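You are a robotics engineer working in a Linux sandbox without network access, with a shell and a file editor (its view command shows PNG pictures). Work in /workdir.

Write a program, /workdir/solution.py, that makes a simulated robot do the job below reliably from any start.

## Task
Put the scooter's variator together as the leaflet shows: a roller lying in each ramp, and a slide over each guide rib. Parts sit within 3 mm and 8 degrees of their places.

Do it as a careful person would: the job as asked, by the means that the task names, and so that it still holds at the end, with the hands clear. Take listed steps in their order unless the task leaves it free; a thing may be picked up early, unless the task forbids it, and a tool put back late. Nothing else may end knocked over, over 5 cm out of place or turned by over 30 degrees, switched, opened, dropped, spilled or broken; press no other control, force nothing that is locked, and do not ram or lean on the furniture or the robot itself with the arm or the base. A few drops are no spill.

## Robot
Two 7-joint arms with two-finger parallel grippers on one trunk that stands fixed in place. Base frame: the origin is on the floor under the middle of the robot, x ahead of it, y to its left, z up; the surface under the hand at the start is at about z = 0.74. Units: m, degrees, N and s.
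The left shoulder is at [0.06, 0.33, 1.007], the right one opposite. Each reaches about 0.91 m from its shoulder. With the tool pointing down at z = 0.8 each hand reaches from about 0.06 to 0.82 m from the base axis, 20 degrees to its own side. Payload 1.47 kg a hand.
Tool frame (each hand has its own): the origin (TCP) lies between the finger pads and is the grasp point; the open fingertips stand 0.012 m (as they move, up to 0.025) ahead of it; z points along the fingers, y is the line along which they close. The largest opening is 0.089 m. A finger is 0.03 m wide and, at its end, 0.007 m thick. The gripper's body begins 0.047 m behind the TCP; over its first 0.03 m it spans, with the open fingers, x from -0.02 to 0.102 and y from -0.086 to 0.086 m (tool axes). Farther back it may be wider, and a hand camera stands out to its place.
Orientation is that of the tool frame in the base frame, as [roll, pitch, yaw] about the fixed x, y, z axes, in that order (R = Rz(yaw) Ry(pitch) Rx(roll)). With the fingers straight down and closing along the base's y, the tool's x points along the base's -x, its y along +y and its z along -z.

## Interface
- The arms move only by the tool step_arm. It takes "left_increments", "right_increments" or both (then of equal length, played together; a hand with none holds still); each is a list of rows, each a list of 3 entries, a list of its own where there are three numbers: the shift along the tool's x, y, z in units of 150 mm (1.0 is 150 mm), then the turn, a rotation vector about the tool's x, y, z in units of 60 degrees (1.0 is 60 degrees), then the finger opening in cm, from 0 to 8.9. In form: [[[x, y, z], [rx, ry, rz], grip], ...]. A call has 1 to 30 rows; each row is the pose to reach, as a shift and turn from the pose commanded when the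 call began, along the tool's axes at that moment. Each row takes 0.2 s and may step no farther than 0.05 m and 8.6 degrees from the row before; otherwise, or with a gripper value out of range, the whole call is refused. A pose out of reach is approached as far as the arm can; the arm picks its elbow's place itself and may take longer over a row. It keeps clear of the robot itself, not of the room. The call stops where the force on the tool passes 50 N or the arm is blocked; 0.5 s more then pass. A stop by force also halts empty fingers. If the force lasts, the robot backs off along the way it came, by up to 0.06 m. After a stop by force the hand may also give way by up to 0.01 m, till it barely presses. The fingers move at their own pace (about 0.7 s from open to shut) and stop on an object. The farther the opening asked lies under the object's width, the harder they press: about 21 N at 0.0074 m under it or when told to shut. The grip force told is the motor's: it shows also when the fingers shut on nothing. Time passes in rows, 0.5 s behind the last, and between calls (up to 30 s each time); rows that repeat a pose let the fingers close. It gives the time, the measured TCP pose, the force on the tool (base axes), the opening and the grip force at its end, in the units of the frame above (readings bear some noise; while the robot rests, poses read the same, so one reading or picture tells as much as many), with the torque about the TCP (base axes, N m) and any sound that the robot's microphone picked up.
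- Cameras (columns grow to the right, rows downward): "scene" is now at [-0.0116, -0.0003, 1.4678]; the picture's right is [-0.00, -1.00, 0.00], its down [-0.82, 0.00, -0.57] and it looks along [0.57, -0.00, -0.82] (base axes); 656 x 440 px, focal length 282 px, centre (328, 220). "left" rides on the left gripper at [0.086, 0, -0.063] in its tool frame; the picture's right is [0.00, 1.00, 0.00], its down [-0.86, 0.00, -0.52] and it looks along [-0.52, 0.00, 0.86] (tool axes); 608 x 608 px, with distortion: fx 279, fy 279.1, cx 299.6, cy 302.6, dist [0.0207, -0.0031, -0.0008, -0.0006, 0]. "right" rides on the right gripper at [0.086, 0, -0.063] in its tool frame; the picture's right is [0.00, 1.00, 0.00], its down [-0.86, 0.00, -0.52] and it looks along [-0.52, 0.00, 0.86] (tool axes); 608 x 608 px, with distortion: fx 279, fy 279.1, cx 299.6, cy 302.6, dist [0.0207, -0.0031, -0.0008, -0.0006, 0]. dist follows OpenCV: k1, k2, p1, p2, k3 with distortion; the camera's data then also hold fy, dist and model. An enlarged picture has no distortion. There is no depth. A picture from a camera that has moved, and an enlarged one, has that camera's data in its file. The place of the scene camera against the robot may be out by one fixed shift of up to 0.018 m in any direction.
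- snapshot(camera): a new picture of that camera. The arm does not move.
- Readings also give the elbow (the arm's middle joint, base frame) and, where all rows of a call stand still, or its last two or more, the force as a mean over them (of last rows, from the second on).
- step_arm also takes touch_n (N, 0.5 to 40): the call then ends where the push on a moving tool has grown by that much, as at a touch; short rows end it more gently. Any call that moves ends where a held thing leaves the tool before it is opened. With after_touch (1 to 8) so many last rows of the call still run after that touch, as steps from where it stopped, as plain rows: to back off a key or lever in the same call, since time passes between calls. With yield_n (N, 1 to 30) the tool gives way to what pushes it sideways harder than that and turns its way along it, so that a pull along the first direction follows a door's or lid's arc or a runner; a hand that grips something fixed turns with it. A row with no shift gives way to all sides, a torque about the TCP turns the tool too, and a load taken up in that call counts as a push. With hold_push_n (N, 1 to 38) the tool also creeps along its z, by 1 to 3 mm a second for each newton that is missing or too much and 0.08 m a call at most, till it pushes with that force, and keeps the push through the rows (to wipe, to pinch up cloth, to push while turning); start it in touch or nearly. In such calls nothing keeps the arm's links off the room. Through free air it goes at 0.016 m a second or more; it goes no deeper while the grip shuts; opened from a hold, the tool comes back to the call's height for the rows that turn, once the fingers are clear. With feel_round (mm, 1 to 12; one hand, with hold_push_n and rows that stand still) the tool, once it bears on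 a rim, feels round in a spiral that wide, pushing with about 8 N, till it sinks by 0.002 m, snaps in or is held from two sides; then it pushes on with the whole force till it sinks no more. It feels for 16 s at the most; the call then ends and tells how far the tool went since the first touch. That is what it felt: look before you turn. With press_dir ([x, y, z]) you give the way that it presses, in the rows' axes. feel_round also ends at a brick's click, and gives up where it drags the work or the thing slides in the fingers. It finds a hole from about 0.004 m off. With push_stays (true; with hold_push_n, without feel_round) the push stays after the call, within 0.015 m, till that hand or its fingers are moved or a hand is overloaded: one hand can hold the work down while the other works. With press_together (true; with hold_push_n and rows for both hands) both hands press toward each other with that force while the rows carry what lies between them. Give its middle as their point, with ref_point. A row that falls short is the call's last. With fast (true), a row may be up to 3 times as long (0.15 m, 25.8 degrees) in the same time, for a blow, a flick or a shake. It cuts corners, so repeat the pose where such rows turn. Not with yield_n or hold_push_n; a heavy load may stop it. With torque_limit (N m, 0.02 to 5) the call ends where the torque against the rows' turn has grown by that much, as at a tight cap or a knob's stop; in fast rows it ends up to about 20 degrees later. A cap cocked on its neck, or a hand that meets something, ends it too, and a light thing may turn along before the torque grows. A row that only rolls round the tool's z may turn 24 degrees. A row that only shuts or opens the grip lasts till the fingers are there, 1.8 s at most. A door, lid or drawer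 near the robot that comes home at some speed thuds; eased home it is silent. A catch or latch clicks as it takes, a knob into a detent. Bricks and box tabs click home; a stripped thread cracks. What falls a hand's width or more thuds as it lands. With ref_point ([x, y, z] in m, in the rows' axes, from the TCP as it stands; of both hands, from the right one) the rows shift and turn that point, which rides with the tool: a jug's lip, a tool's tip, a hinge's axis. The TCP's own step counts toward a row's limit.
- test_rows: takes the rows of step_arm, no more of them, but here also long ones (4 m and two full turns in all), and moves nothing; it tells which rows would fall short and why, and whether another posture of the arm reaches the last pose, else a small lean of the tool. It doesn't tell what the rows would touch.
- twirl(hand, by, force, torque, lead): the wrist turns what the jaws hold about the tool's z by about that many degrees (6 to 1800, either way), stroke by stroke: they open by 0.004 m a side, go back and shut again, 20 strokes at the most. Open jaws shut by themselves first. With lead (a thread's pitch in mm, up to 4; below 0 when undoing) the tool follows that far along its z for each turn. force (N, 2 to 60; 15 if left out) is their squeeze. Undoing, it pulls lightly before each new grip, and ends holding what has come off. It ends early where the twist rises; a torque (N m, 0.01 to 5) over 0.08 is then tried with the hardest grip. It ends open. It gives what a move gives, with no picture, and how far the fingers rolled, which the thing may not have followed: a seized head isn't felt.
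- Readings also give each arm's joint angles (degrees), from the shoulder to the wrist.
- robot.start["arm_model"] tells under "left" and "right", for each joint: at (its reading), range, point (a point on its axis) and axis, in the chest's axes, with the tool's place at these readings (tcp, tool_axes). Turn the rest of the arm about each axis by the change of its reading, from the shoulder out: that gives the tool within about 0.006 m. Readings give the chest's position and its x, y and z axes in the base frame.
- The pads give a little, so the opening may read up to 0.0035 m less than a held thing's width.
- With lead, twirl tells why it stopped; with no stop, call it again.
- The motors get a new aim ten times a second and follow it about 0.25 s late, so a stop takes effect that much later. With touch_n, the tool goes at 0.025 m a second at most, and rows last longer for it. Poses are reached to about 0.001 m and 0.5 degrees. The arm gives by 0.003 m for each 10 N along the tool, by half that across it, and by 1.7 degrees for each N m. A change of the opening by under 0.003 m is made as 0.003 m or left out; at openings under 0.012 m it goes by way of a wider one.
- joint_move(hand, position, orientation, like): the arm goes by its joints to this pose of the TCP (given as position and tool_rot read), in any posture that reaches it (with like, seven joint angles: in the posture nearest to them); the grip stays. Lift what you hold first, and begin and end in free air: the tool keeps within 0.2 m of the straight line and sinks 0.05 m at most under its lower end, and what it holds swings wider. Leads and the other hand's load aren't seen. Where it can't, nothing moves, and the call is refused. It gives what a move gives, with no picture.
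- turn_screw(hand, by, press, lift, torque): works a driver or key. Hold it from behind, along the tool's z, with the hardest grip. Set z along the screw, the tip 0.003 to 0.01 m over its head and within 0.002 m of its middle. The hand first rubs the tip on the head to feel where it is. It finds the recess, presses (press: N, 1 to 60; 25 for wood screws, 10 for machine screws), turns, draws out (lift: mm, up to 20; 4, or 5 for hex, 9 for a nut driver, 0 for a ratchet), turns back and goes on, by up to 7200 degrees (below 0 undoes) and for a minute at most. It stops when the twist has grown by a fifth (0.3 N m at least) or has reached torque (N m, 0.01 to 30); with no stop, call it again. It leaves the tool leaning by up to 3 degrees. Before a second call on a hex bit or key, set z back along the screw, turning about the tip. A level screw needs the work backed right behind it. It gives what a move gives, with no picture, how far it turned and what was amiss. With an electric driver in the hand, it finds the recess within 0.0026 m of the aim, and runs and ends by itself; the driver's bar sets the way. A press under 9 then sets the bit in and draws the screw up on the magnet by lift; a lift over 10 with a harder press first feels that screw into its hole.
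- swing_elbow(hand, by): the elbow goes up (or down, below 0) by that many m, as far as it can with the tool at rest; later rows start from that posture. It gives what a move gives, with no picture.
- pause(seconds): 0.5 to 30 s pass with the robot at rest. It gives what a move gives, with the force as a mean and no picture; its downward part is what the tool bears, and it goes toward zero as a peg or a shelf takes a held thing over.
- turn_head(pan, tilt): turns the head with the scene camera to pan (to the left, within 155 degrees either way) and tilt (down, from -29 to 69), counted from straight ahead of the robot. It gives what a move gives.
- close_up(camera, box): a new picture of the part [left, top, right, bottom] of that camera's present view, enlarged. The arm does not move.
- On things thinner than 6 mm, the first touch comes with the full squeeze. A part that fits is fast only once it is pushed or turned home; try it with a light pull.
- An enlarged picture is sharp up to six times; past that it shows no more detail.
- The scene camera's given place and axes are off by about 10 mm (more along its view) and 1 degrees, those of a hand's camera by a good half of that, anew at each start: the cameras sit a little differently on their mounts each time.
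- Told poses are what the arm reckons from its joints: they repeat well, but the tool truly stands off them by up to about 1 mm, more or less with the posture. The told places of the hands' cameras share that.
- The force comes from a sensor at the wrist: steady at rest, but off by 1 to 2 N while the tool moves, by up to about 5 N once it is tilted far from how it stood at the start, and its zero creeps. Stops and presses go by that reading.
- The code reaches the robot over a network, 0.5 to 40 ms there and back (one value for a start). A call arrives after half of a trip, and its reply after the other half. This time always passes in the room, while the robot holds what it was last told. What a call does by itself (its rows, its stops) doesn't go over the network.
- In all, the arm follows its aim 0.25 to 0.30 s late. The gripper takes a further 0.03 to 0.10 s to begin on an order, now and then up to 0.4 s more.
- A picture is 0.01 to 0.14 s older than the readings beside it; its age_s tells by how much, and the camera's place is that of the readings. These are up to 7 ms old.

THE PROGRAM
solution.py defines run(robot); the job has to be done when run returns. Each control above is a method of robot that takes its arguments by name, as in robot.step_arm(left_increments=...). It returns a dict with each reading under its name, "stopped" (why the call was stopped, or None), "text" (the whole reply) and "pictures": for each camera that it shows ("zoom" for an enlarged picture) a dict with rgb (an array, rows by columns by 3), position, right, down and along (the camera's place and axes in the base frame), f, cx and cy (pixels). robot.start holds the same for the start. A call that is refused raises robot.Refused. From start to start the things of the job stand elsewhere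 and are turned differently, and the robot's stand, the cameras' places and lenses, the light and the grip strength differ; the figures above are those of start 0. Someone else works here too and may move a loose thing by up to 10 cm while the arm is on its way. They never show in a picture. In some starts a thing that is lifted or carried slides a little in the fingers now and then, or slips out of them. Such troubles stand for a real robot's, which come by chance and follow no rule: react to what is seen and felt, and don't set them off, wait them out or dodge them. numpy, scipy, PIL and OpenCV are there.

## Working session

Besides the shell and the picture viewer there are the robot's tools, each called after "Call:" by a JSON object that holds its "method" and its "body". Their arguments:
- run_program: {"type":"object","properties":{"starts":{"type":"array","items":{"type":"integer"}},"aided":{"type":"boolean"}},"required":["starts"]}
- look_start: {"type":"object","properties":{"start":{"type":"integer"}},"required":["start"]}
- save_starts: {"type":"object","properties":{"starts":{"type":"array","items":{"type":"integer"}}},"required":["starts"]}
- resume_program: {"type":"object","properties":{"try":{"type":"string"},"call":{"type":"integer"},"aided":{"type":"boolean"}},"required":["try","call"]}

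Start 0 reads:
t: 0.0
left_position: [0.4447, 0.1278, 1.0105]
left_tool_rot: [-179.9, 0.1, -179.9]
left_wrist_force: [0.0, 0.0, 0.0]
left_moment: [0.0, 0.0, 0.0]
left_finger_gap: 0.0888
left_finger_force: 0.1
left_joint angles: [50.9, -8.8, -21.8, 118.7, -3.4, 69.5, -149.4]
left_elbow: [0.077, 0.3401, 1.3038]
right_position: [0.4256, -0.1816, 1.0223]
right_tool_rot: [179.9, 0.0, 180.0]
right_wrist_force: [0.0, 0.0, 0.0]
right_moment: [0.0, 0.0, 0.0]
right_finger_gap: 0.0888
right_finger_force: 0.1
right_joint angles: [78.1, -25.4, -47.2, 123.8, -19.0, 74.9, -141.1]
right_elbow: [0.0779, -0.43, 1.2869]
chest position: [-0.0001, 0.0001, 1.0071]
chest axes: [[1.0, 0.0004, 0.0], [-0.0004, 1.0, 0.0], [0.0, 0.0, 1.0]]
head pan, tilt: [-0.2, 55.4]
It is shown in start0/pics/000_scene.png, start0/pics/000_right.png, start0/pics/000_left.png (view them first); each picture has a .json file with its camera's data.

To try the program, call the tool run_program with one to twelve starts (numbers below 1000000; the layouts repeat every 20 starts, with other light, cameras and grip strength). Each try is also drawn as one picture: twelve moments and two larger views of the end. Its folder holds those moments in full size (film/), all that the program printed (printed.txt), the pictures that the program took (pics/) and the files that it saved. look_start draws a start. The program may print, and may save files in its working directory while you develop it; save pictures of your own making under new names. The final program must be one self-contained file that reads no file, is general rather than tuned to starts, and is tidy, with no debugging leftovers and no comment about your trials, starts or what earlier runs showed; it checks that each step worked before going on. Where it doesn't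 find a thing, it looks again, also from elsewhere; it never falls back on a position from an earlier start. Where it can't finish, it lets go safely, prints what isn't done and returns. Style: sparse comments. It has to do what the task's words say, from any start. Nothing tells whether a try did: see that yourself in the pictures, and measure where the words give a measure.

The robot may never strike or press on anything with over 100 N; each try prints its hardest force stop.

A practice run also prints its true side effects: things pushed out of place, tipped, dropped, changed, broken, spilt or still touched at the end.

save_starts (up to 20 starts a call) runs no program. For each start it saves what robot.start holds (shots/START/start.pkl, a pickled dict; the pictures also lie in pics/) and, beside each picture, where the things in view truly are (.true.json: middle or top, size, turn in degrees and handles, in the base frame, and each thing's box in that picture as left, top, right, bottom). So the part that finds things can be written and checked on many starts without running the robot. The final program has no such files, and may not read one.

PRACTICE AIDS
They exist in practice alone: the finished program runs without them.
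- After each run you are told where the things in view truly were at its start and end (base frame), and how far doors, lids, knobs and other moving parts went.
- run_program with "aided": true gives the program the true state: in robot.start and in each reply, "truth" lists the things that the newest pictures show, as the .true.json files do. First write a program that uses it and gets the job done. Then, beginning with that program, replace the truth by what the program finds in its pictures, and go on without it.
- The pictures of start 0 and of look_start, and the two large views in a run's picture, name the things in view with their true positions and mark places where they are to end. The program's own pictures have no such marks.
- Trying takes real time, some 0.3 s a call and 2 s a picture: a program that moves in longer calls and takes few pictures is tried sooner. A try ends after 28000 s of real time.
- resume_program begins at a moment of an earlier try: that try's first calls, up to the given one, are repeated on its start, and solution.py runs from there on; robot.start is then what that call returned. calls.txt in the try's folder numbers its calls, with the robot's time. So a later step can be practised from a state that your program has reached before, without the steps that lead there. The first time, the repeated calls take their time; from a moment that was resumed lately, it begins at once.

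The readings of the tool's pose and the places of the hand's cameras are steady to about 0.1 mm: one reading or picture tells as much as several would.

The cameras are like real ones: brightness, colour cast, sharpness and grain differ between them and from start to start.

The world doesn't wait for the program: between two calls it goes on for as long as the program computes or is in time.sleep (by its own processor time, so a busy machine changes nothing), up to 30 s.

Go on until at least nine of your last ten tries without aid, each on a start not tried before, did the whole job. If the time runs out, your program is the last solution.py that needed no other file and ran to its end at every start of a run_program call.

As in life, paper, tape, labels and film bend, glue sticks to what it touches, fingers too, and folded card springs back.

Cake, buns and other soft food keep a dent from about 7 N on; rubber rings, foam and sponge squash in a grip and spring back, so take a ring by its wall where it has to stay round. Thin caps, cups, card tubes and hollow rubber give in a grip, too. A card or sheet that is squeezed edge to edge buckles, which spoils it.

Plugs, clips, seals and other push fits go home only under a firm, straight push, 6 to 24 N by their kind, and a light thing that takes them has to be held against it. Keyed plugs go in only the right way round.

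```bash
cd /workdir; ls -laR . | head -50; cat start0/pics/*.json; nproc; python3 -V; pip list 2>/dev/null
```

```text
.:
total 16
drwxr-xr-x  4 agent agent 4096 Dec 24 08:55 .
drwxr-xr-x 22 root  root  4096 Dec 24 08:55 ..
drwxr-xr-x  2 agent agent 4096 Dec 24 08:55 pics
drwxr-xr-x  3 agent agent 4096 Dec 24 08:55 start0

./pics:
total 8
drwxr-xr-x 2 agent agent 4096 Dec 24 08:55 .
drwxr-xr-x 4 agent agent 4096 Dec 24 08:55 ..

./start0:
total 12
drwxr-xr-x 3 agent agent 4096 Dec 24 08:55 .
drwxr-xr-x 4 agent agent 4096 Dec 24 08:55 ..
drwxr-xr-x 2 agent agent 4096 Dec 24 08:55 pics

./start0/pics:
total 1456
drwxr-xr-x 2 agent agent   4096 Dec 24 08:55 .
drwxr-xr-x 3 agent agent   4096 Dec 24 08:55 ..
-rw-r--r-- 1 agent agent    277 Jan  1  1970 000_left.json
-rw-r--r-- 1 agent agent 524593 Jan  1  1970 000_left.png
-rw-r--r-- 1 agent agent    274 Jan  1  1970 000_right.json
-rw-r--r-- 1 agent agent 478878 Jan  1  1970 000_right.png
-rw-r--r-- 1 agent agent    198 Jan  1  1970 000_scene.json
-rw-r--r-- 1 agent agent 459465 Jan  1  1970 000_scene.png
{"position": [0.3577, 0.1281, 1.0736], "right": [-0.0011, 1.0, -0.0016], "down": [0.8553, 0.0018, 0.5182], "along": [0.5182, -0.0008, -0.8553], "f": 279.0, "cx": 299.6, "cy": 302.6, "fy": 279.1, "dist": [0.0207, -0.0031, -0.0008, -0.0006, 0], "model": "radial", "age_s": 0.067}{"position": [0.3397, -0.1815, 1.085], "right": [-0.0005, 1.0, 0.0015], "down": [0.8554, -0.0004, 0.518], "along": [0.518, 0.0015, -0.8554], "f": 279.0, "cx": 299.6, "cy": 302.6, "fy": 279.1, "dist": [0.0207, -0.0031, -0.0008, -0.0006, 0], "model": "radial", "age_s": 0.078}{"position": [-0.0116, -0.0003, 1.4678], "right": [-0.0031, -1.0, 0.0], "down": [-0.8236, 0.0026, -0.5671], "along": [0.5671, -0.0018, -0.8236], "f": 281.6, "cx": 328.0, "cy": 220.0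, "age_s": 0.073}2
Python 3.13.15
```

View /workdir/start0/pics/000_scene.png

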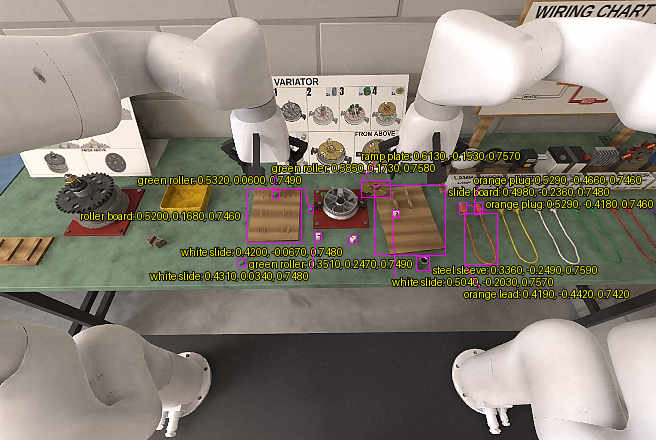

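View /workdir/start0/pics/000_right.png

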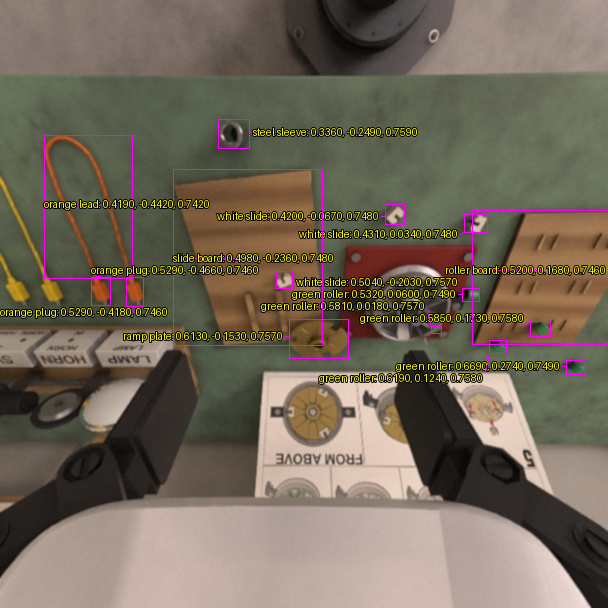

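View /workdir/start0/pics/000_left.png

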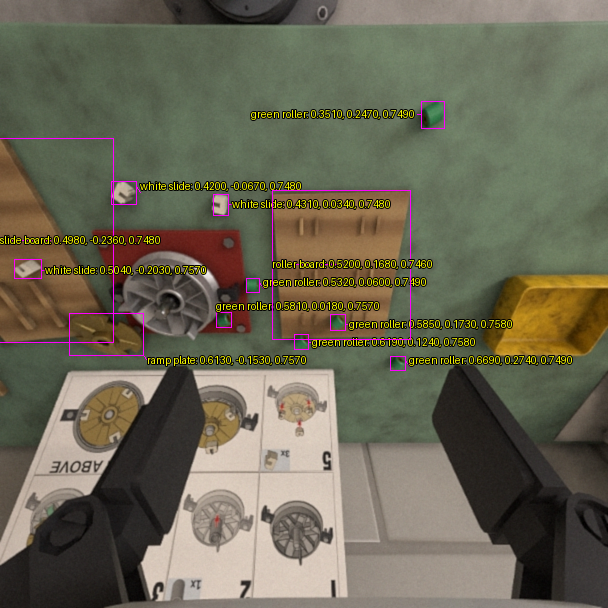

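Call:
{"method": "save_starts", "body": {"starts": [0,1,2,3,4,5,6,7,8,9,10,11,12,13,14,15,16,17,18,19]}}

```text
shots/0: start.pkl, pics/000_scene.true.json, pics/000_right.true.json, pics/000_left.true.json
shots/1: start.pkl, pics/000_scene.true.json, pics/000_right.true.json, pics/000_left.true.json
shots/2: start.pkl, pics/000_scene.true.json, pics/000_right.true.json, pics/000_left.true.json
shots/3: start.pkl, pics/000_scene.true.json, pics/000_right.true.json, pics/000_left.true.json
shots/4: start.pkl, pics/000_scene.true.json, pics/000_right.true.json, pics/000_left.true.json
shots/5: start.pkl, pics/000_scene.true.json, pics/000_right.true.json, pics/000_left.true.json
shots/6: start.pkl, pics/000_scene.true.json, pics/000_right.true.json, pics/000_left.true.json
shots/7: start.pkl, pics/000_scene.true.json, pics/000_right.true.json, pics/000_left.true.json
shots/8: start.pkl, pics/000_scene.true.json, pics/000_right.true.json, pics/000_left.true.json
shots/9: start.pkl, pics/000_scene.true.json, pics/000_right.true.json, pics/000_left.true.json
shots/10: start.pkl, pics/000_scene.true.json, pics/000_right.true.json, pics/000_left.true.json
shots/11: start.pkl, pics/000_scene.true.json, pics/000_right.true.json, pics/000_left.true.json
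shots/12: start.pkl, pics/000_scene.true.json, pics/000_right.true.json, pics/000_left.true.json
shots/13: start.pkl, pics/000_scene.true.json, pics/000_right.true.json, pics/000_left.true.json
shots/14: start.pkl, pics/000_scene.true.json, pics/000_right.true.json, pics/000_left.true.json
shots/15: start.pkl, pics/000_scene.true.json, pics/000_right.true.json, pics/000_left.true.json
shots/16: start.pkl, pics/000_scene.true.json, pics/000_right.true.json, pics/000_left.true.json
shots/17: start.pkl, pics/000_scene.true.json, pics/000_right.true.json, pics/000_left.true.json
shots/18: start.pkl, pics/000_scene.true.json, pics/000_right.true.json, pics/000_left.true.json
shots/19: start.pkl, pics/000_scene.true.json, pics/000_right.true.json, pics/000_left.true.json
```

```bash
cd /workdir; ls -R shots/0; cat shots/0/pics/*scene*.true.json; python3 -c "
import pickle
d=pickle.load(open('shots/0/start.pkl','rb'))
for k,v in d.items():
    if k!='pictures': print(k,v)
for k,v in d['pictures'].items(): print(k,{a:b for a,b in v.items() if a!='rgb'})
import numpy,scipy,cv2;print(numpy.__version__,scipy.__version__,cv2.__version__)
"
```

```text
shots/0:
pics
start.pkl

shots/0/pics:
000_left.json
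000_left.png
000_left.true.json
000_right.json
000_right.png
000_right.true.json
000_scene.json
000_scene.png
000_scene.true.json
{"time_s": 0.0, "things": [{"name": "green roller", "centre": [0.532, 0.06, 0.749], "size": [0.018, 0.014, 0.018], "yaw": -6.0, "tilt": 0, "foot_top_z": [0.74, 0.758], "box": [308, 206, 313, 212]}, {"name": "green roller", "centre": [0.669, 0.274, 0.749], "size": [0.018, 0.014, 0.018], "yaw": -115.0, "tilt": 0, "foot_top_z": [0.74, 0.758]}, {"name": "green roller", "centre": [0.585, 0.173, 0.758], "size": [0.018, 0.014, 0.018], "yaw": 47.0, "tilt": 0, "foot_top_z": [0.749, 0.767], "box": [272, 191, 279, 198]}, {"name": "green roller", "centre": [0.619, 0.124, 0.758], "size": [0.018, 0.014, 0.018], "yaw": 41.0, "tilt": 0, "foot_top_z": [0.749, 0.767]}, {"name": "green roller", "centre": [0.581, 0.018, 0.757], "size": [0.018, 0.014, 0.018], "yaw": -161.0, "tilt": 0, "foot_top_z": [0.748, 0.766]}, {"name": "green roller", "centre": [0.351, 0.247, 0.749], "size": [0.018, 0.014, 0.018], "yaw": 28.0, "tilt": 0, "foot_top_z": [0.74, 0.758], "box": [237, 258, 245, 266]}, {"name": "steel sleeve", "centre": [0.336, -0.249, 0.759], "size": [0.024, 0.023, 0.038], "yaw": 44.0, "tilt": 0, "foot_top_z": [0.74, 0.778], "box": [416, 256, 429, 270]}, {"name": "ramp plate", "centre": [0.613, -0.153, 0.757], "size": [0.091, 0.092, 0.014], "yaw": 24.0, "tilt": 13, "foot_top_z": [0.736, 0.779], "box": [361, 180, 390, 197]}, {"name": "white slide", "centre": [0.42, -0.067, 0.748], "size": [0.012, 0.018, 0.017], "yaw": 49.0, "tilt": 0, "foot_top_z": [0.74, 0.757], "box": [349, 235, 356, 243]}, {"name": "white slide", "centre": [0.431, 0.034, 0.748], "size": [0.012, 0.018, 0.017], "yaw": -103.0, "tilt": 0, "foot_top_z": [0.74, 0.757], "box": [315, 232, 321, 240]}, {"name":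 "white slide", "centre": [0.504, -0.203, 0.757], "size": [0.012, 0.018, 0.017], "yaw": -155.0, "tilt": 0, "foot_top_z": [0.749, 0.766], "box": [392, 210, 399, 217]}, {"name": "roller board", "centre": [0.52, 0.168, 0.746], "size": [0.15, 0.2, 0.012], "yaw": -89.0, "tilt": 0, "foot_top_z": [0.74, 0.752], "box": [247, 188, 301, 242]}, {"name": "slide board", "centre": [0.498, -0.236, 0.748], "size": [0.16, 0.24, 0.017], "yaw": -84.0, "tilt": 0, "foot_top_z": [0.74, 0.757], "box": [374, 185, 445, 255]}, {"name": "orange plug", "centre": [0.529, -0.418, 0.746], "size": [0.013, 0.013, 0.045], "yaw": -90.0, "tilt": 90, "foot_top_z": [0.74, 0.753], "box": [459, 202, 466, 214]}, {"name": "orange lead", "centre": [0.419, -0.442, 0.742], "corners": [[0.348, -0.424, 0.742], [0.349, -0.459, 0.742], [0.509, -0.466, 0.746], [0.509, -0.418, 0.746]], "top_z": 0.746, "box": [464, 213, 497, 264]}, {"name": "orange plug", "centre": [0.529, -0.466, 0.746], "size": [0.013, 0.013, 0.045], "yaw": -90.0, "tilt": 90, "foot_top_z": [0.74, 0.753], "box": [474, 202, 482, 214]}]}stopped None
text t: 0.0
left_position: [0.4447, 0.1278, 1.0105]
left_tool_rot: [-179.9, 0.1, -179.9]
left_wrist_force: [0.0, 0.0, 0.0]
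left_moment: [0.0, 0.0, 0.0]
left_finger_gap: 0.0888
left_finger_force: 0.1
left_joint angles: [50.9, -8.8, -21.8, 118.7, -3.4, 69.5, -149.4]
left_elbow: [0.077, 0.3401, 1.3038]
right_position: [0.4256, -0.1816, 1.0223]
right_tool_rot: [179.9, 0.0, 180.0]
right_wrist_force: [0.0, 0.0, 0.0]
right_moment: [0.0, 0.0, 0.0]
right_finger_gap: 0.0888
right_finger_force: 0.1
right_joint angles: [78.1, -25.4, -47.2, 123.8, -19.0, 74.9, -141.1]
right_elbow: [0.0779, -0.43, 1.2869]
chest position: [-0.0001, 0.0001, 1.0071]
chest axes: [[1.0, 0.0004, 0.0], [-0.0004, 1.0, 0.0], [0.0, 0.0, 1.0]]
head pan, tilt: [-0.2, 55.4]
t 0.0
left_position [0.4447, 0.1278, 1.0105]
left_tool_rot [-179.9, 0.1, -179.9]
left_wrist_force [0.0, 0.0, 0.0]
left_moment [0.0, 0.0, 0.0]
left_finger_gap 0.0888
left_finger_force 0.1
left_joint angles [50.9, -8.8, -21.8, 118.7, -3.4, 69.5, -149.4]
left_elbow [0.077, 0.3401, 1.3038]
right_position [0.4256, -0.1816, 1.0223]
right_tool_rot [179.9, 0.0, 180.0]
right_wrist_force [0.0, 0.0, 0.0]
right_moment [0.0, 0.0, 0.0]
right_finger_gap 0.0888
right_finger_force 0.1
right_joint angles [78.1, -25.4, -47.2, 123.8, -19.0, 74.9, -141.1]
right_elbow [0.0779, -0.43, 1.2869]
chest position [-0.0001, 0.0001, 1.0071]
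chest axes [[1.0, 0.0004, 0.0], [-0.0004, 1.0, 0.0], [0.0, 0.0, 1.0]]
head pan, tilt [-0.2, 55.4]
arm_model {'left': {'at': [50.9, -8.85, -21.78, 118.66, -3.42, 69.5, -149.4], 'range': [[-175.0, 175.0], [-116.0, 118.0], [-175.0, 175.0], [-3.0, 181.0], [-175.0, 175.0], [-95.0, 178.0], [-175.0, 175.0]], 'point': [[0.06, 0.33, 0.0], [0.06, 0.33, 0.0], [0.0316, 0.365, 0.2895], [0.0771, 0.3399, 0.297], [0.3791, 0.1669, 0.2501], [0.3791, 0.1669, 0.2501], [0.4446, 0.1281, 0.1533]], 'axis': [[0.0, 0.0, -1.0], [0.7761, 0.6307, 0.0], [0.097, -0.1194, -0.9881], [0.4895, 0.8701, -0.0571], [-0.8069, 0.4768, 0.3486], [0.5083, 0.8612, -0.0012], [-0.0009, 0.0019, 1.0]], 'slides': [False, False, False, False, False, False, False], 'tcp': [0.4447, 0.1278, 0.0035], 'tool_axes': [[-1.0, -0.0009, -0.0009], [-0.0009, 1.0, -0.0019], [0.0009, -0.0019, -1.0]]}, 'right': {'at': [78.07, -25.45, -47.21, 123.76, -19.03, 74.91, -141.11], 'range': [[-175.0, 175.0], [-116.0, 118.0], [-175.0, 175.0], [-3.0, 181.0], [-175.0, 175.0], [-95.0, 178.0], [-175.0, 175.0]], 'point': [[0.06, -0.33, 0.0], [0.06, -0.33, 0.0], [0.034, -0.4532, 0.2646], [0.0783, -0.4296, 0.2799], [0.3664, -0.2297, 0.2619], [0.3664, -0.2297, 0.2619], [0.4257, -0.1819, 0.165]], 'axis': [[0.0, 0.0, 1.0], [-0.9784, 0.2067, 0.0], [-0.0888, -0.4204, 0.903], [-0.5277, 0.7887, 0.3153], [0.7517, 0.6065, -0.2591], [-0.6278, 0.7783, 0.0004], [0.0007, 0.0011, -1.0]], 'slides': [False, False, False, False, False, False, False], 'tcp': [0.4258, -0.1817, 0.0152], 'tool_axes': [[-1.0, -0.0001, -0.0007], [-0.0001, 1.0, 0.0011], [0.0007, 0.0011, -1.0]]}}
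scene {'position': array([-1.1600e-02, -3.0000e-04,  1.4678e+00]), 'right': array([-0.0031, -1.    ,  0.    ]), 'down': array([-0.8236,  0.0026, -0.5671]), 'along': array([ 0.5671, -0.0018, -0.8236]), 'f': 281.6, 'cx': 328.0, 'cy': 220.0, 'age_s': 0.073}
right {'position': array([ 0.3397, -0.1815,  1.085 ]), 'right': array([-5.0e-04,  1.0e+00,  1.5e-03]), 'down': array([ 8.554e-01, -4.000e-04,  5.180e-01]), 'along': array([ 0.518 ,  0.0015, -0.8554]), 'f': 279.0, 'cx': 299.6, 'cy': 302.6, 'fy': 279.1, 'dist': array([ 0.0207, -0.0031, -0.0008, -0.0006,  0.    ]), 'model': 'radial', 'age_s': 0.078}
left {'position': array([0.3577, 0.1281, 1.0736]), 'right': array([-0.0011,  1.    , -0.0016]), 'down': array([0.8553, 0.0018, 0.5182]), 'along': array([ 5.182e-01, -8.000e-04, -8.553e-01]), 'f': 279.0, 'cx': 299.6, 'cy': 302.6, 'fy': 279.1, 'dist': array([ 0.0207, -0.0031, -0.0008, -0.0006,  0.    ]), 'model': 'radial', 'age_s': 0.067}
2.3.5 1.16.1 4.12.0
```

```bash
cd /workdir; cat > /tmp/a.py <<'E'
import json,glob,pickle
for s in range(20):
    d=pickle.load(open(f'shots/{s}/start.pkl','rb'))
    print('==',s,d['left_position'],d['left_tool_rot'],d['right_position'],d['right_tool_rot'],d['head pan, tilt'],d['chest position'])
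    seen=set()
    for c in ['scene','left','right']:
        for t in json.load(open(f'shots/{s}/pics/000_{c}.true.json'))['things']:
            k=(t['name'],tuple(t['centre']))
            if k in seen: continue
            seen.add(k)
            if 'orange' in t['name']: continue
            print('  ',t['name'],t['centre'],t.get('size'),t.get('yaw'),t.get('tilt'),t.get('foot_top_z'), {a:b for a,b in t.items() if a not in ('name','centre','size','yaw','tilt','foot_top_z','box')} or '')
E
python3 /tmp/a.py | head -150
python3 - <<'E'
from PIL import Image
for k in range(2):
    im=Image.new('RGB',(656*3,220*4))
    for i in range(10):
        s=k*10+i
        im.paste(Image.open(f'/workdir/shots/{s}/pics/000_scene.png').crop((0,70,656,290)),((i%3)*656,(i//3)*220))
    im.save(f'/tmp/m{k}.png')
E
```

```text
== 0 [0.4447, 0.1278, 1.0105] [-179.9, 0.1, -179.9] [0.4256, -0.1816, 1.0223] [179.9, 0.0, 180.0] [-0.2, 55.4] [-0.0001, 0.0001, 1.0071]
   green roller [0.532, 0.06, 0.749] [0.018, 0.014, 0.018] -6.0 0 [0.74, 0.758] 
   green roller [0.669, 0.274, 0.749] [0.018, 0.014, 0.018] -115.0 0 [0.74, 0.758] 
   green roller [0.585, 0.173, 0.758] [0.018, 0.014, 0.018] 47.0 0 [0.749, 0.767] 
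   green roller [0.619, 0.124, 0.758] [0.018, 0.014, 0.018] 41.0 0 [0.749, 0.767] 
   green roller [0.581, 0.018, 0.757] [0.018, 0.014, 0.018] -161.0 0 [0.748, 0.766] 
   green roller [0.351, 0.247, 0.749] [0.018, 0.014, 0.018] 28.0 0 [0.74, 0.758] 
   steel sleeve [0.336, -0.249, 0.759] [0.024, 0.023, 0.038] 44.0 0 [0.74, 0.778] 
   ramp plate [0.613, -0.153, 0.757] [0.091, 0.092, 0.014] 24.0 13 [0.736, 0.779] 
   white slide [0.42, -0.067, 0.748] [0.012, 0.018, 0.017] 49.0 0 [0.74, 0.757] 
   white slide [0.431, 0.034, 0.748] [0.012, 0.018, 0.017] -103.0 0 [0.74, 0.757] 
   white slide [0.504, -0.203, 0.757] [0.012, 0.018, 0.017] -155.0 0 [0.749, 0.766] 
   roller board [0.52, 0.168, 0.746] [0.15, 0.2, 0.012] -89.0 0 [0.74, 0.752] 
   slide board [0.498, -0.236, 0.748] [0.16, 0.24, 0.017] -84.0 0 [0.74, 0.757] 
== 1 [0.4483, 0.1147, 1.0296] [180.0, 0.0, -179.9] [0.444, -0.2946, 1.0312] [-180.0, 0.0, 180.0] [-1.4, 57.4] [-0.0001, -0.0002, 1.007]
   green roller [0.39, -0.037, 0.749] [0.018, 0.014, 0.018] 157.0 0 [0.74, 0.758] 
   green roller [0.411, 0.327, 0.749] [0.018, 0.014, 0.018] 2.0 0 [0.74, 0.758] 
   green roller [0.614, 0.205, 0.749] [0.018, 0.014, 0.018] 19.0 94 [0.74, 0.759] 
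   green roller [0.342, 0.121, 0.758] [0.018, 0.014, 0.018] 54.0 0 [0.749, 0.767] 
   green roller [0.318, -0.042, 0.749] [0.018, 0.014, 0.018] 100.0 0 [0.74, 0.758] 
   green roller [0.297, 0.209, 0.749] [0.018, 0.014, 0.018] 153.0 0 [0.74, 0.758] 
   steel sleeve [0.351, 0.006, 0.759] [0.024, 0.023, 0.038] -140.0 0 [0.74, 0.778] 
   ramp plate [0.539, -0.265, 0.764] [0.091, 0.092, 0.014] 163.0 0 [0.757, 0.771] 
   white slide [0.275, -0.228, 0.748] [0.012, 0.018, 0.017] -15.0 0 [0.74, 0.757] 
   white slide [0.341, 0.057, 0.748] [0.012, 0.018, 0.017] -52.0 0 [0.74, 0.757] 
   white slide [0.479, -0.142, 0.748] [0.012, 0.018, 0.017] 166.0 0 [0.74, 0.757] 
   slide board [0.447, -0.272, 0.748] [0.16, 0.24, 0.017] -79.0 0 [0.74, 0.757] 
   roller board [0.437, 0.165, 0.746] [0.15, 0.2, 0.012] -90.0 0 [0.74, 0.752] 
== 2 [0.3603, 0.2902, 1.1196] [180.0, 0.0, -179.9] [0.388, -0.0505, 1.1128] [180.0, 0.0, -179.9] [6.6, 53.1] [-0.0001, 0.0001, 1.0071]
   green roller [0.584, 0.294, 0.758] [0.018, 0.014, 0.018] -60.0 79 [0.748, 0.768] 
   green roller [0.602, 0.31, 0.759] [0.018, 0.014, 0.018] -153.0 25 [0.746, 0.772] 
   green roller [0.637, 0.398, 0.749] [0.018, 0.014, 0.018] 173.0 0 [0.74, 0.758] 
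   green roller [0.475, 0.103, 0.749] [0.018, 0.014, 0.018] 66.0 0 [0.74, 0.758] 
   green roller [0.483, 0.398, 0.749] [0.018, 0.014, 0.018] 60.0 0 [0.74, 0.758] 
   green roller [0.628, 0.216, 0.758] [0.018, 0.014, 0.018] -59.0 0 [0.749, 0.767] 
   steel sleeve [0.386, -0.089, 0.759] [0.024, 0.023, 0.038] -9.0 0 [0.74, 0.778] 
   ramp plate [0.641, -0.023, 0.757] [0.091, 0.092, 0.014] -153.0 13 [0.736, 0.779] 
   white slide [0.467, 0.158, 0.748] [0.012, 0.018, 0.017] 165.0 0 [0.74, 0.757] 
   white slide [0.516, -0.175, 0.757] [0.012, 0.018, 0.017] 130.0 0 [0.749, 0.766] 
   white slide [0.713, -0.175, 0.748] [0.012, 0.018, 0.017] -113.0 180 [0.74, 0.757] 
   roller board [0.537, 0.278, 0.746] [0.15, 0.2, 0.012] -93.0 0 [0.74, 0.752] 
   slide board [0.559, -0.171, 0.748] [0.16, 0.24, 0.017] -80.0 0 [0.74, 0.757] 
== 3 [0.4432, 0.1332, 1.0179] [180.0, 0.0, -179.9] [0.3515, -0.1722, 1.1084] [-180.0, 0.0, 180.0] [-20.8, 58.5] [-0.0, 0.0001, 1.007]
   green roller [0.343, 0.005, 0.749] [0.018, 0.014, 0.018] 124.0 0 [0.74, 0.758] 
   green roller [0.5, -0.015, 0.757] [0.018, 0.014, 0.018] 131.0 0 [0.748, 0.766] 
   green roller [0.414, -0.011, 0.749] [0.018, 0.014, 0.018] -158.0 0 [0.74, 0.758] 
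   green roller [0.326, 0.15, 0.749] [0.018, 0.014, 0.018] -155.0 0 [0.74, 0.758] 
   green roller [0.604, 0.136, 0.747] [0.018, 0.014, 0.018] -69.0 90 [0.74, 0.754] 
   green roller [0.654, -0.283, 0.749] [0.018, 0.014, 0.018] -123.0 0 [0.74, 0.758] 
   steel sleeve [0.564, 0.012, 0.759] [0.024, 0.023, 0.038] -57.0 0 [0.74, 0.778] 
   ramp plate [0.465, -0.408, 0.752] [0.091, 0.092, 0.014] 34.0 6 [0.738, 0.765] 
   white slide [0.339, -0.067, 0.748] [0.012, 0.018, 0.017] -6.0 0 [0.74, 0.757] 
   white slide [0.331, -0.106, 0.748] [0.012, 0.018, 0.017] 44.0 0 [0.74, 0.757] 
   white slide [0.433, -0.063, 0.748] [0.012, 0.018, 0.017] 157.0 0 [0.74, 0.757] 
   roller board [0.492, 0.141, 0.746] [0.15, 0.2, 0.012] -90.0 0 [0.74, 0.752] 
   leaflet [0.745, 0.003, 0.873] [0.42, 0.193, 0.265] -91.0 0 [0.74, 1.005] 
   slide board [0.487, -0.285, 0.748] [0.16, 0.24, 0.017] -90.0 0 [0.74, 0.757] 
   yellow scrap tray [0.577, 0.405, 0.757] [0.13, 0.11, 0.035] -90.0 0 [0.74, 0.775] 
   perished brown damper [0.417, 0.455, 0.753] [0.024, 0.052, 0.026] -20.0 0 [0.74, 0.766] 
== 4 [0.4281, 0.1761, 1.0445] [-180.0, 0.0, -180.0] [0.3674, -0.1351, 1.0838] [-180.0, 0.0, -179.9] [-4.5, 50.1] [-0.0, 0.0001, 1.0069]
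   green roller [0.73, 0.162, 0.749] [0.018, 0.014, 0.018] -38.0 0 [0.74, 0.758] 
   green roller [0.512, -0.008, 0.749] [0.018, 0.014, 0.018] -177.0 0 [0.74, 0.758] 
   green roller [0.75, 0.272, 0.749] [0.018, 0.014, 0.018] 45.0 0 [0.74, 0.758] 
   green roller [0.524, 0.108, 0.749] [0.018, 0.014, 0.018] -119.0 0 [0.74, 0.758] 
   green roller [0.674, 0.009, 0.757] [0.018, 0.014, 0.018] 64.0 0 [0.748, 0.766] 
   green roller [0.756, 0.345, 0.749] [0.018, 0.014, 0.018] 7.0 0 [0.74, 0.758] 
   steel sleeve [0.545, -0.272, 0.759] [0.024, 0.023, 0.038] 83.0 0 [0.74, 0.778] 
   ramp plate [0.724, -0.153, 0.756] [0.091, 0.092, 0.014] -179.0 11 [0.739, 0.773] 
   white slide [0.672, 0.119, 0.756] [0.012, 0.018, 0.017] 40.0 0 [0.748, 0.765] 
   white slide [0.42, -0.164, 0.748] [0.012, 0.018, 0.017] -108.0 0 [0.74, 0.757] 
   white slide [0.617, -0.248, 0.748] [0.012, 0.018, 0.017] 141.0 0 [0.74, 0.757] 
   roller board [0.587, 0.265, 0.746] [0.15, 0.2, 0.012] -90.0 0 [0.74, 0.752] 
   slide board [0.587, -0.135, 0.748] [0.16, 0.24, 0.017] -90.0 0 [0.74, 0.757] 
== 5 [0.3789, 0.0982, 1.0733] [-179.9, 0.1, -180.0] [0.3818, -0.2606, 1.0929] [-180.0, 0.0, -179.9] [-8.1, 56.8] [0.0001, -0.0, 1.007]
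   green roller [0.394, 0.132, 0.758] [0.018, 0.014, 0.018] -97.0 0 [0.749, 0.767] 
   green roller [0.575, 0.077, 0.749] [0.018, 0.014, 0.018] -131.0 0 [0.74, 0.758] 
   green roller [0.35, 0.075, 0.749] [0.018, 0.014, 0.018] 105.0 0 [0.74, 0.758] 
   green roller [0.508, 0.297, 0.749] [0.018, 0.014, 0.018] -12.0 4 [0.74, 0.758] 
   green roller [0.375, -0.009, 0.749] [0.018, 0.014, 0.018] 91.0 0 [0.74, 0.758] 
   green roller [0.596, -0.097, 0.749] [0.018, 0.014, 0.018] 146.0 0 [0.74, 0.758] 
   steel sleeve [0.3, -0.344, 0.759] [0.024, 0.023, 0.038] 15.0 0 [0.74, 0.778] 
   ramp plate [0.522, -0.262, 0.763] [0.091, 0.092, 0.014] -23.0 8 [0.747, 0.778] 
   white slide [0.414, -0.366, 0.748] [0.012, 0.018, 0.017] -51.0 0 [0.74, 0.757] 
   white slide [0.523, 0.026, 0.756] [0.012, 0.018, 0.017] -100.0 0 [0.748, 0.765] 
   white slide [0.514, -0.095, 0.756] [0.012, 0.018, 0.017] -75.0 0 [0.748, 0.765] 
   roller board [0.474, 0.192, 0.746] [0.15, 0.2, 0.012] -97.0 0 [0.74, 0.752] 
   slide board [0.445, -0.222, 0.748] [0.16, 0.24, 0.017] -93.0 0 [0.74, 0.757] 
== 6 [0.4241, 0.1843, 1.038] [-180.0, 0.0, -179.8] [0.4219, -0.1923, 1.0472] [-180.0, 0.1, 179.9] [9.6, 42.5] [-0.0, -0.0001, 1.0071]
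   green roller [0.762, 0.294, 0.749] [0.018, 0.014, 0.018] 74.0 0 [0.74, 0.758] 
   green roller [0.498, 0.254, 0.758] [0.018, 0.014, 0.018] 100.0 144 [0.746, 0.77] 
   green roller [0.487, 0.036, 0.749] [0.018, 0.014, 0.018] 11.0 0 [0.74, 0.758] 
   green roller [0.506, -0.025, 0.749] [0.018, 0.014, 0.018] -102.0 0 [0.74, 0.758] 
   green roller [0.698, 0.303, 0.749] [0.018, 0.014, 0.018] 139.0 0 [0.74, 0.758] 
   green roller [0.604, 0.007, 0.757] [0.018, 0.014, 0.018] -76.0 0 [0.748, 0.766] 
   steel sleeve [0.459, -0.19, 0.752] [0.024, 0.023, 0.038] -87.0 90 [0.735, 0.769] 
   ramp plate [0.694, -0.013, 0.759] [0.091, 0.092, 0.014] -17.0 7 [0.745, 0.774] 
   white slide [0.56, -0.3, 0.748] [0.012, 0.018, 0.017] -95.0 0 [0.74, 0.757] 
   white slide [0.57, 0.059, 0.756] [0.012, 0.018, 0.017] 120.0 0 [0.748, 0.765] 
   white slide [0.529, 0.02, 0.748] [0.012, 0.018, 0.017] -145.0 0 [0.74, 0.757] 
   roller board [0.554, 0.279, 0.746] [0.15, 0.2, 0.012] -78.0 0 [0.74, 0.752] 
   slide board [0.607, -0.147, 0.748] [0.16, 0.24, 0.017] -86.0 0 [0.74, 0.757] 
== 7 [0.4131, 0.2095, 1.0678] [180.0, 0.1, -179.8] [0.3792, -0.0985, 1.1003] [179.9, 0.0, -180.0] [1.2, 55.7] [-0.0001, 0.0001, 1.007]
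   green roller [0.388, 0.028, 0.749] [0.018, 0.014, 0.018] 114.0 0 [0.74, 0.758] 
   green roller [0.426, 0.086, 0.749] [0.018, 0.014, 0.018] -8.0 0 [0.74, 0.758] 
   green roller [0.626, 0.219, 0.749] [0.018, 0.014, 0.018] -55.0 0 [0.74, 0.758] 
   green roller [0.459, 0.229, 0.758] [0.018, 0.014, 0.018] 16.0 0 [0.749, 0.767] 
   green roller [0.622, -0.001, 0.749] [0.018, 0.014, 0.018] -89.0 0 [0.74, 0.758] 
   green roller [0.513, 0.09, 0.757] [0.018, 0.014, 0.018] -93.0 0 [0.748, 0.766] 
   steel sleeve [0.33, -0.013, 0.759] [0.024, 0.023, 0.038] -176.0 0 [0.74, 0.778] 
   ramp plate [0.548, -0.164, 0.761] [0.091, 0.092, 0.014] -120.0 8 [0.745, 0.777] 
   white slide [0.429, -0.041, 0.748] [0.012, 0.018, 0.017] 37.0 0 [0.74, 0.757] 
   white slide [0.462, -0.137, 0.757] [0.012, 0.018, 0.017] 1.0 0 [0.749, 0.766] 
   white slide [0.346, 0.044, 0.748] [0.012, 0.018, 0.017] 67.0 0 [0.74, 0.757] 
   roller board [0.498, 0.235, 0.746] [0.15, 0.2, 0.012] -90.0 0 [0.74, 0.752] 
   slide board [0.503, -0.211, 0.748] [0.16, 0.24, 0.017] -91.0 0 [0.74, 0.757] 
== 8 [0.4271, 0.1784, 1.0157] [180.0, 0.0, -179.9] [0.3921, -0.2463, 1.0773] [180.0, 0.0, -179.9] [-5.6, 52.0] [0.0001, 0.0, 1.007]
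   green roller [0.412, 0.1, 0.749] [0.018, 0.014, 0.018] -16.0 0 [0.74, 0.758] 
   green roller [0.637, 0.266, 0.749] [0.018, 0.014, 0.018] 47.0 0 [0.74, 0.758] 
   green roller [0.431, 0.002, 0.749] [0.018, 0.014, 0.018] 17.0 0 [0.74, 0.758] 
   green roller [0.755, -0.068, 0.749] [0.018, 0.014, 0.018] -14.0 0 [0.74, 0.758] 
   green roller [0.592, 0.246, 0.749] [0.018, 0.014, 0.018] -16.0 0 [0.74, 0.758] 
   green roller [0.742, 0.021, 0.749] [0.018, 0.014, 0.018] 58.0 0 [0.74, 0.758] 
   steel sleeve [0.748, -0.249, 0.759] [0.024, 0.023, 0.038] 47.0 0 [0.74, 0.778] 
   ramp plate [0.525, -0.424, 0.749] [0.091, 0.092, 0.014] -178.0 2 [0.74, 0.758] 
   white slide [0.605, -0.14, 0.756] [0.012, 0.018, 0.017] 53.0 0 [0.748, 0.765] 
   white slide [0.445, -0.067, 0.748] [0.012, 0.018, 0.017] 28.0 0 [0.74, 0.757] 
   white slide [0.566, -0.205, 0.757] [0.012, 0.018, 0.017] 137.0 0 [0.749, 0.766] 
   roller board [0.587, 0.115, 0.746] [0.15, 0.2, 0.012] -90.0 0 [0.74, 0.752] 
   slide board [0.587, -0.285, 0.748] [0.16, 0.24, 0.017] -90.0 0 [0.74, 0.757] 
   perished brown damper [0.517, 0.455, 0.753] [0.024, 0.052, 0.026] -20.0 0 [0.74, 0.766] 
   yellow scrap tray [0.677, 0.405, 0.757] [0.13, 0.11, 0.035] -90.0 0 [0.74, 0.775] 
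== 9 [0.3828, 0.5144, 1.1132] [-180.0, 0.1, 180.0] [0.4624, -0.0156, 1.1136] [-180.0, 0.0, -179.9] [9.4, 55.5] [-0.0001, -0.0001, 1.0069]
   green roller [0.496, 0.272, 0.758] [0.018, 0.014, 0.018] 61.0 0 [0.749, 0.767] 
   green roller [0.656, 0.316, 0.749] [0.018, 0.014, 0.018] -113.0 0 [0.74, 0.758] 
   green roller [0.438, 0.407, 0.758] [0.018, 0.014, 0.018] 142.0 0 [0.749, 0.767] 
   green roller [0.722, 0.424, 0.749] [0.018, 0.014, 0.018] -164.0 0 [0.74, 0.758] 
   green roller [0.484, 0.309, 0.758] [0.018, 0.014, 0.018] -132.0 0 [0.749, 0.767] 
   green roller [0.532, 0.231, 0.749] [0.018, 0.014, 0.018] 152.0 0 [0.74, 0.758] 
   steel sleeve [0.347, 0.108, 0.759] [0.024, 0.023, 0.038] 144.0 0 [0.74, 0.778] 
   ramp plate [0.59, -0.049, 0.76] [0.091, 0.092, 0.014] 170.0 8 [0.744, 0.776] 
   white slide [0.317, 0.159, 0.748] [0.012, 0.018, 0.017] -158.0 0 [0.74, 0.757] 
   white slide [0.435, 0.178, 0.748] [0.012, 0.018, 0.017] 22.0 0 [0.74, 0.757] 
   white slide [0.633, 0.151, 0.746] [0.012, 0.018, 0.017] 0.0 90 [0.74, 0.752] 
   perished brown damper [0.417, 0.655, 0.753] [0.024, 0.052, 0.026] -20.0 0 [0.74, 0.766] 
   slide board [0.529, -0.127, 0.748] [0.16, 0.24, 0.017] -71.0 0 [0.74, 0.757] 
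   roller board [0.465, 0.339, 0.746] [0.15, 0.2, 0.012] -87.0 0 [0.74, 0.752] 
   yellow scrap tray [0.577, 0.605, 0.757] [0.13, 0.11, 0.035] -90.0 0 [0.74, 0.775] 
   dust cover [0.537, 0.855, 0.867] [0.042, 0.042, 0.012] -90.0 0 [0.861, 0.873] 
== 10 [0.455, 0.0844, 1.0511] [-180.0, 0.0, -180.0] [0.4234, -0.3458, 1.0295] [180.0, 0.0, -179.9] [-6.3, 56.9] [0.0, -0.0, 1.0069]
   green roller [0.439, 0.235, 0.758] [0.018, 0.014, 0.018] 158.0 0 [0.749, 0.767] Traceback (most recent call last):
  File "/tmp/a.py", line 12, in <module>
    print('  ',t['name'],t['centre'],t.get('size'),t.get('yaw'),t.get('tilt'),t.get('foot_top_z'), {a:b for a,b in t.items() if a not in ('name','centre','size','yaw','tilt','foot_top_z','box')} or '')
    ~~~~~^^^^^^^^^^^^^^^^^^^^^^^^^^^^^^^^^^^^^^^^^^^^^^^^^^^^^^^^^^^^^^^^^^^^^^^^^^^^^^^^^^^^^^^^^^^^^^^^^^^^^^^^^^^^^^^^^^^^^^^^^^^^^^^^^^^^^^^^^^^^^^^^^^^^^^^^^^^^^^^^^^^^^^^^^^^^^^^^^^^^^^^^^^^^^^^^
BrokenPipeError: [Errno 32] Broken pipe
```

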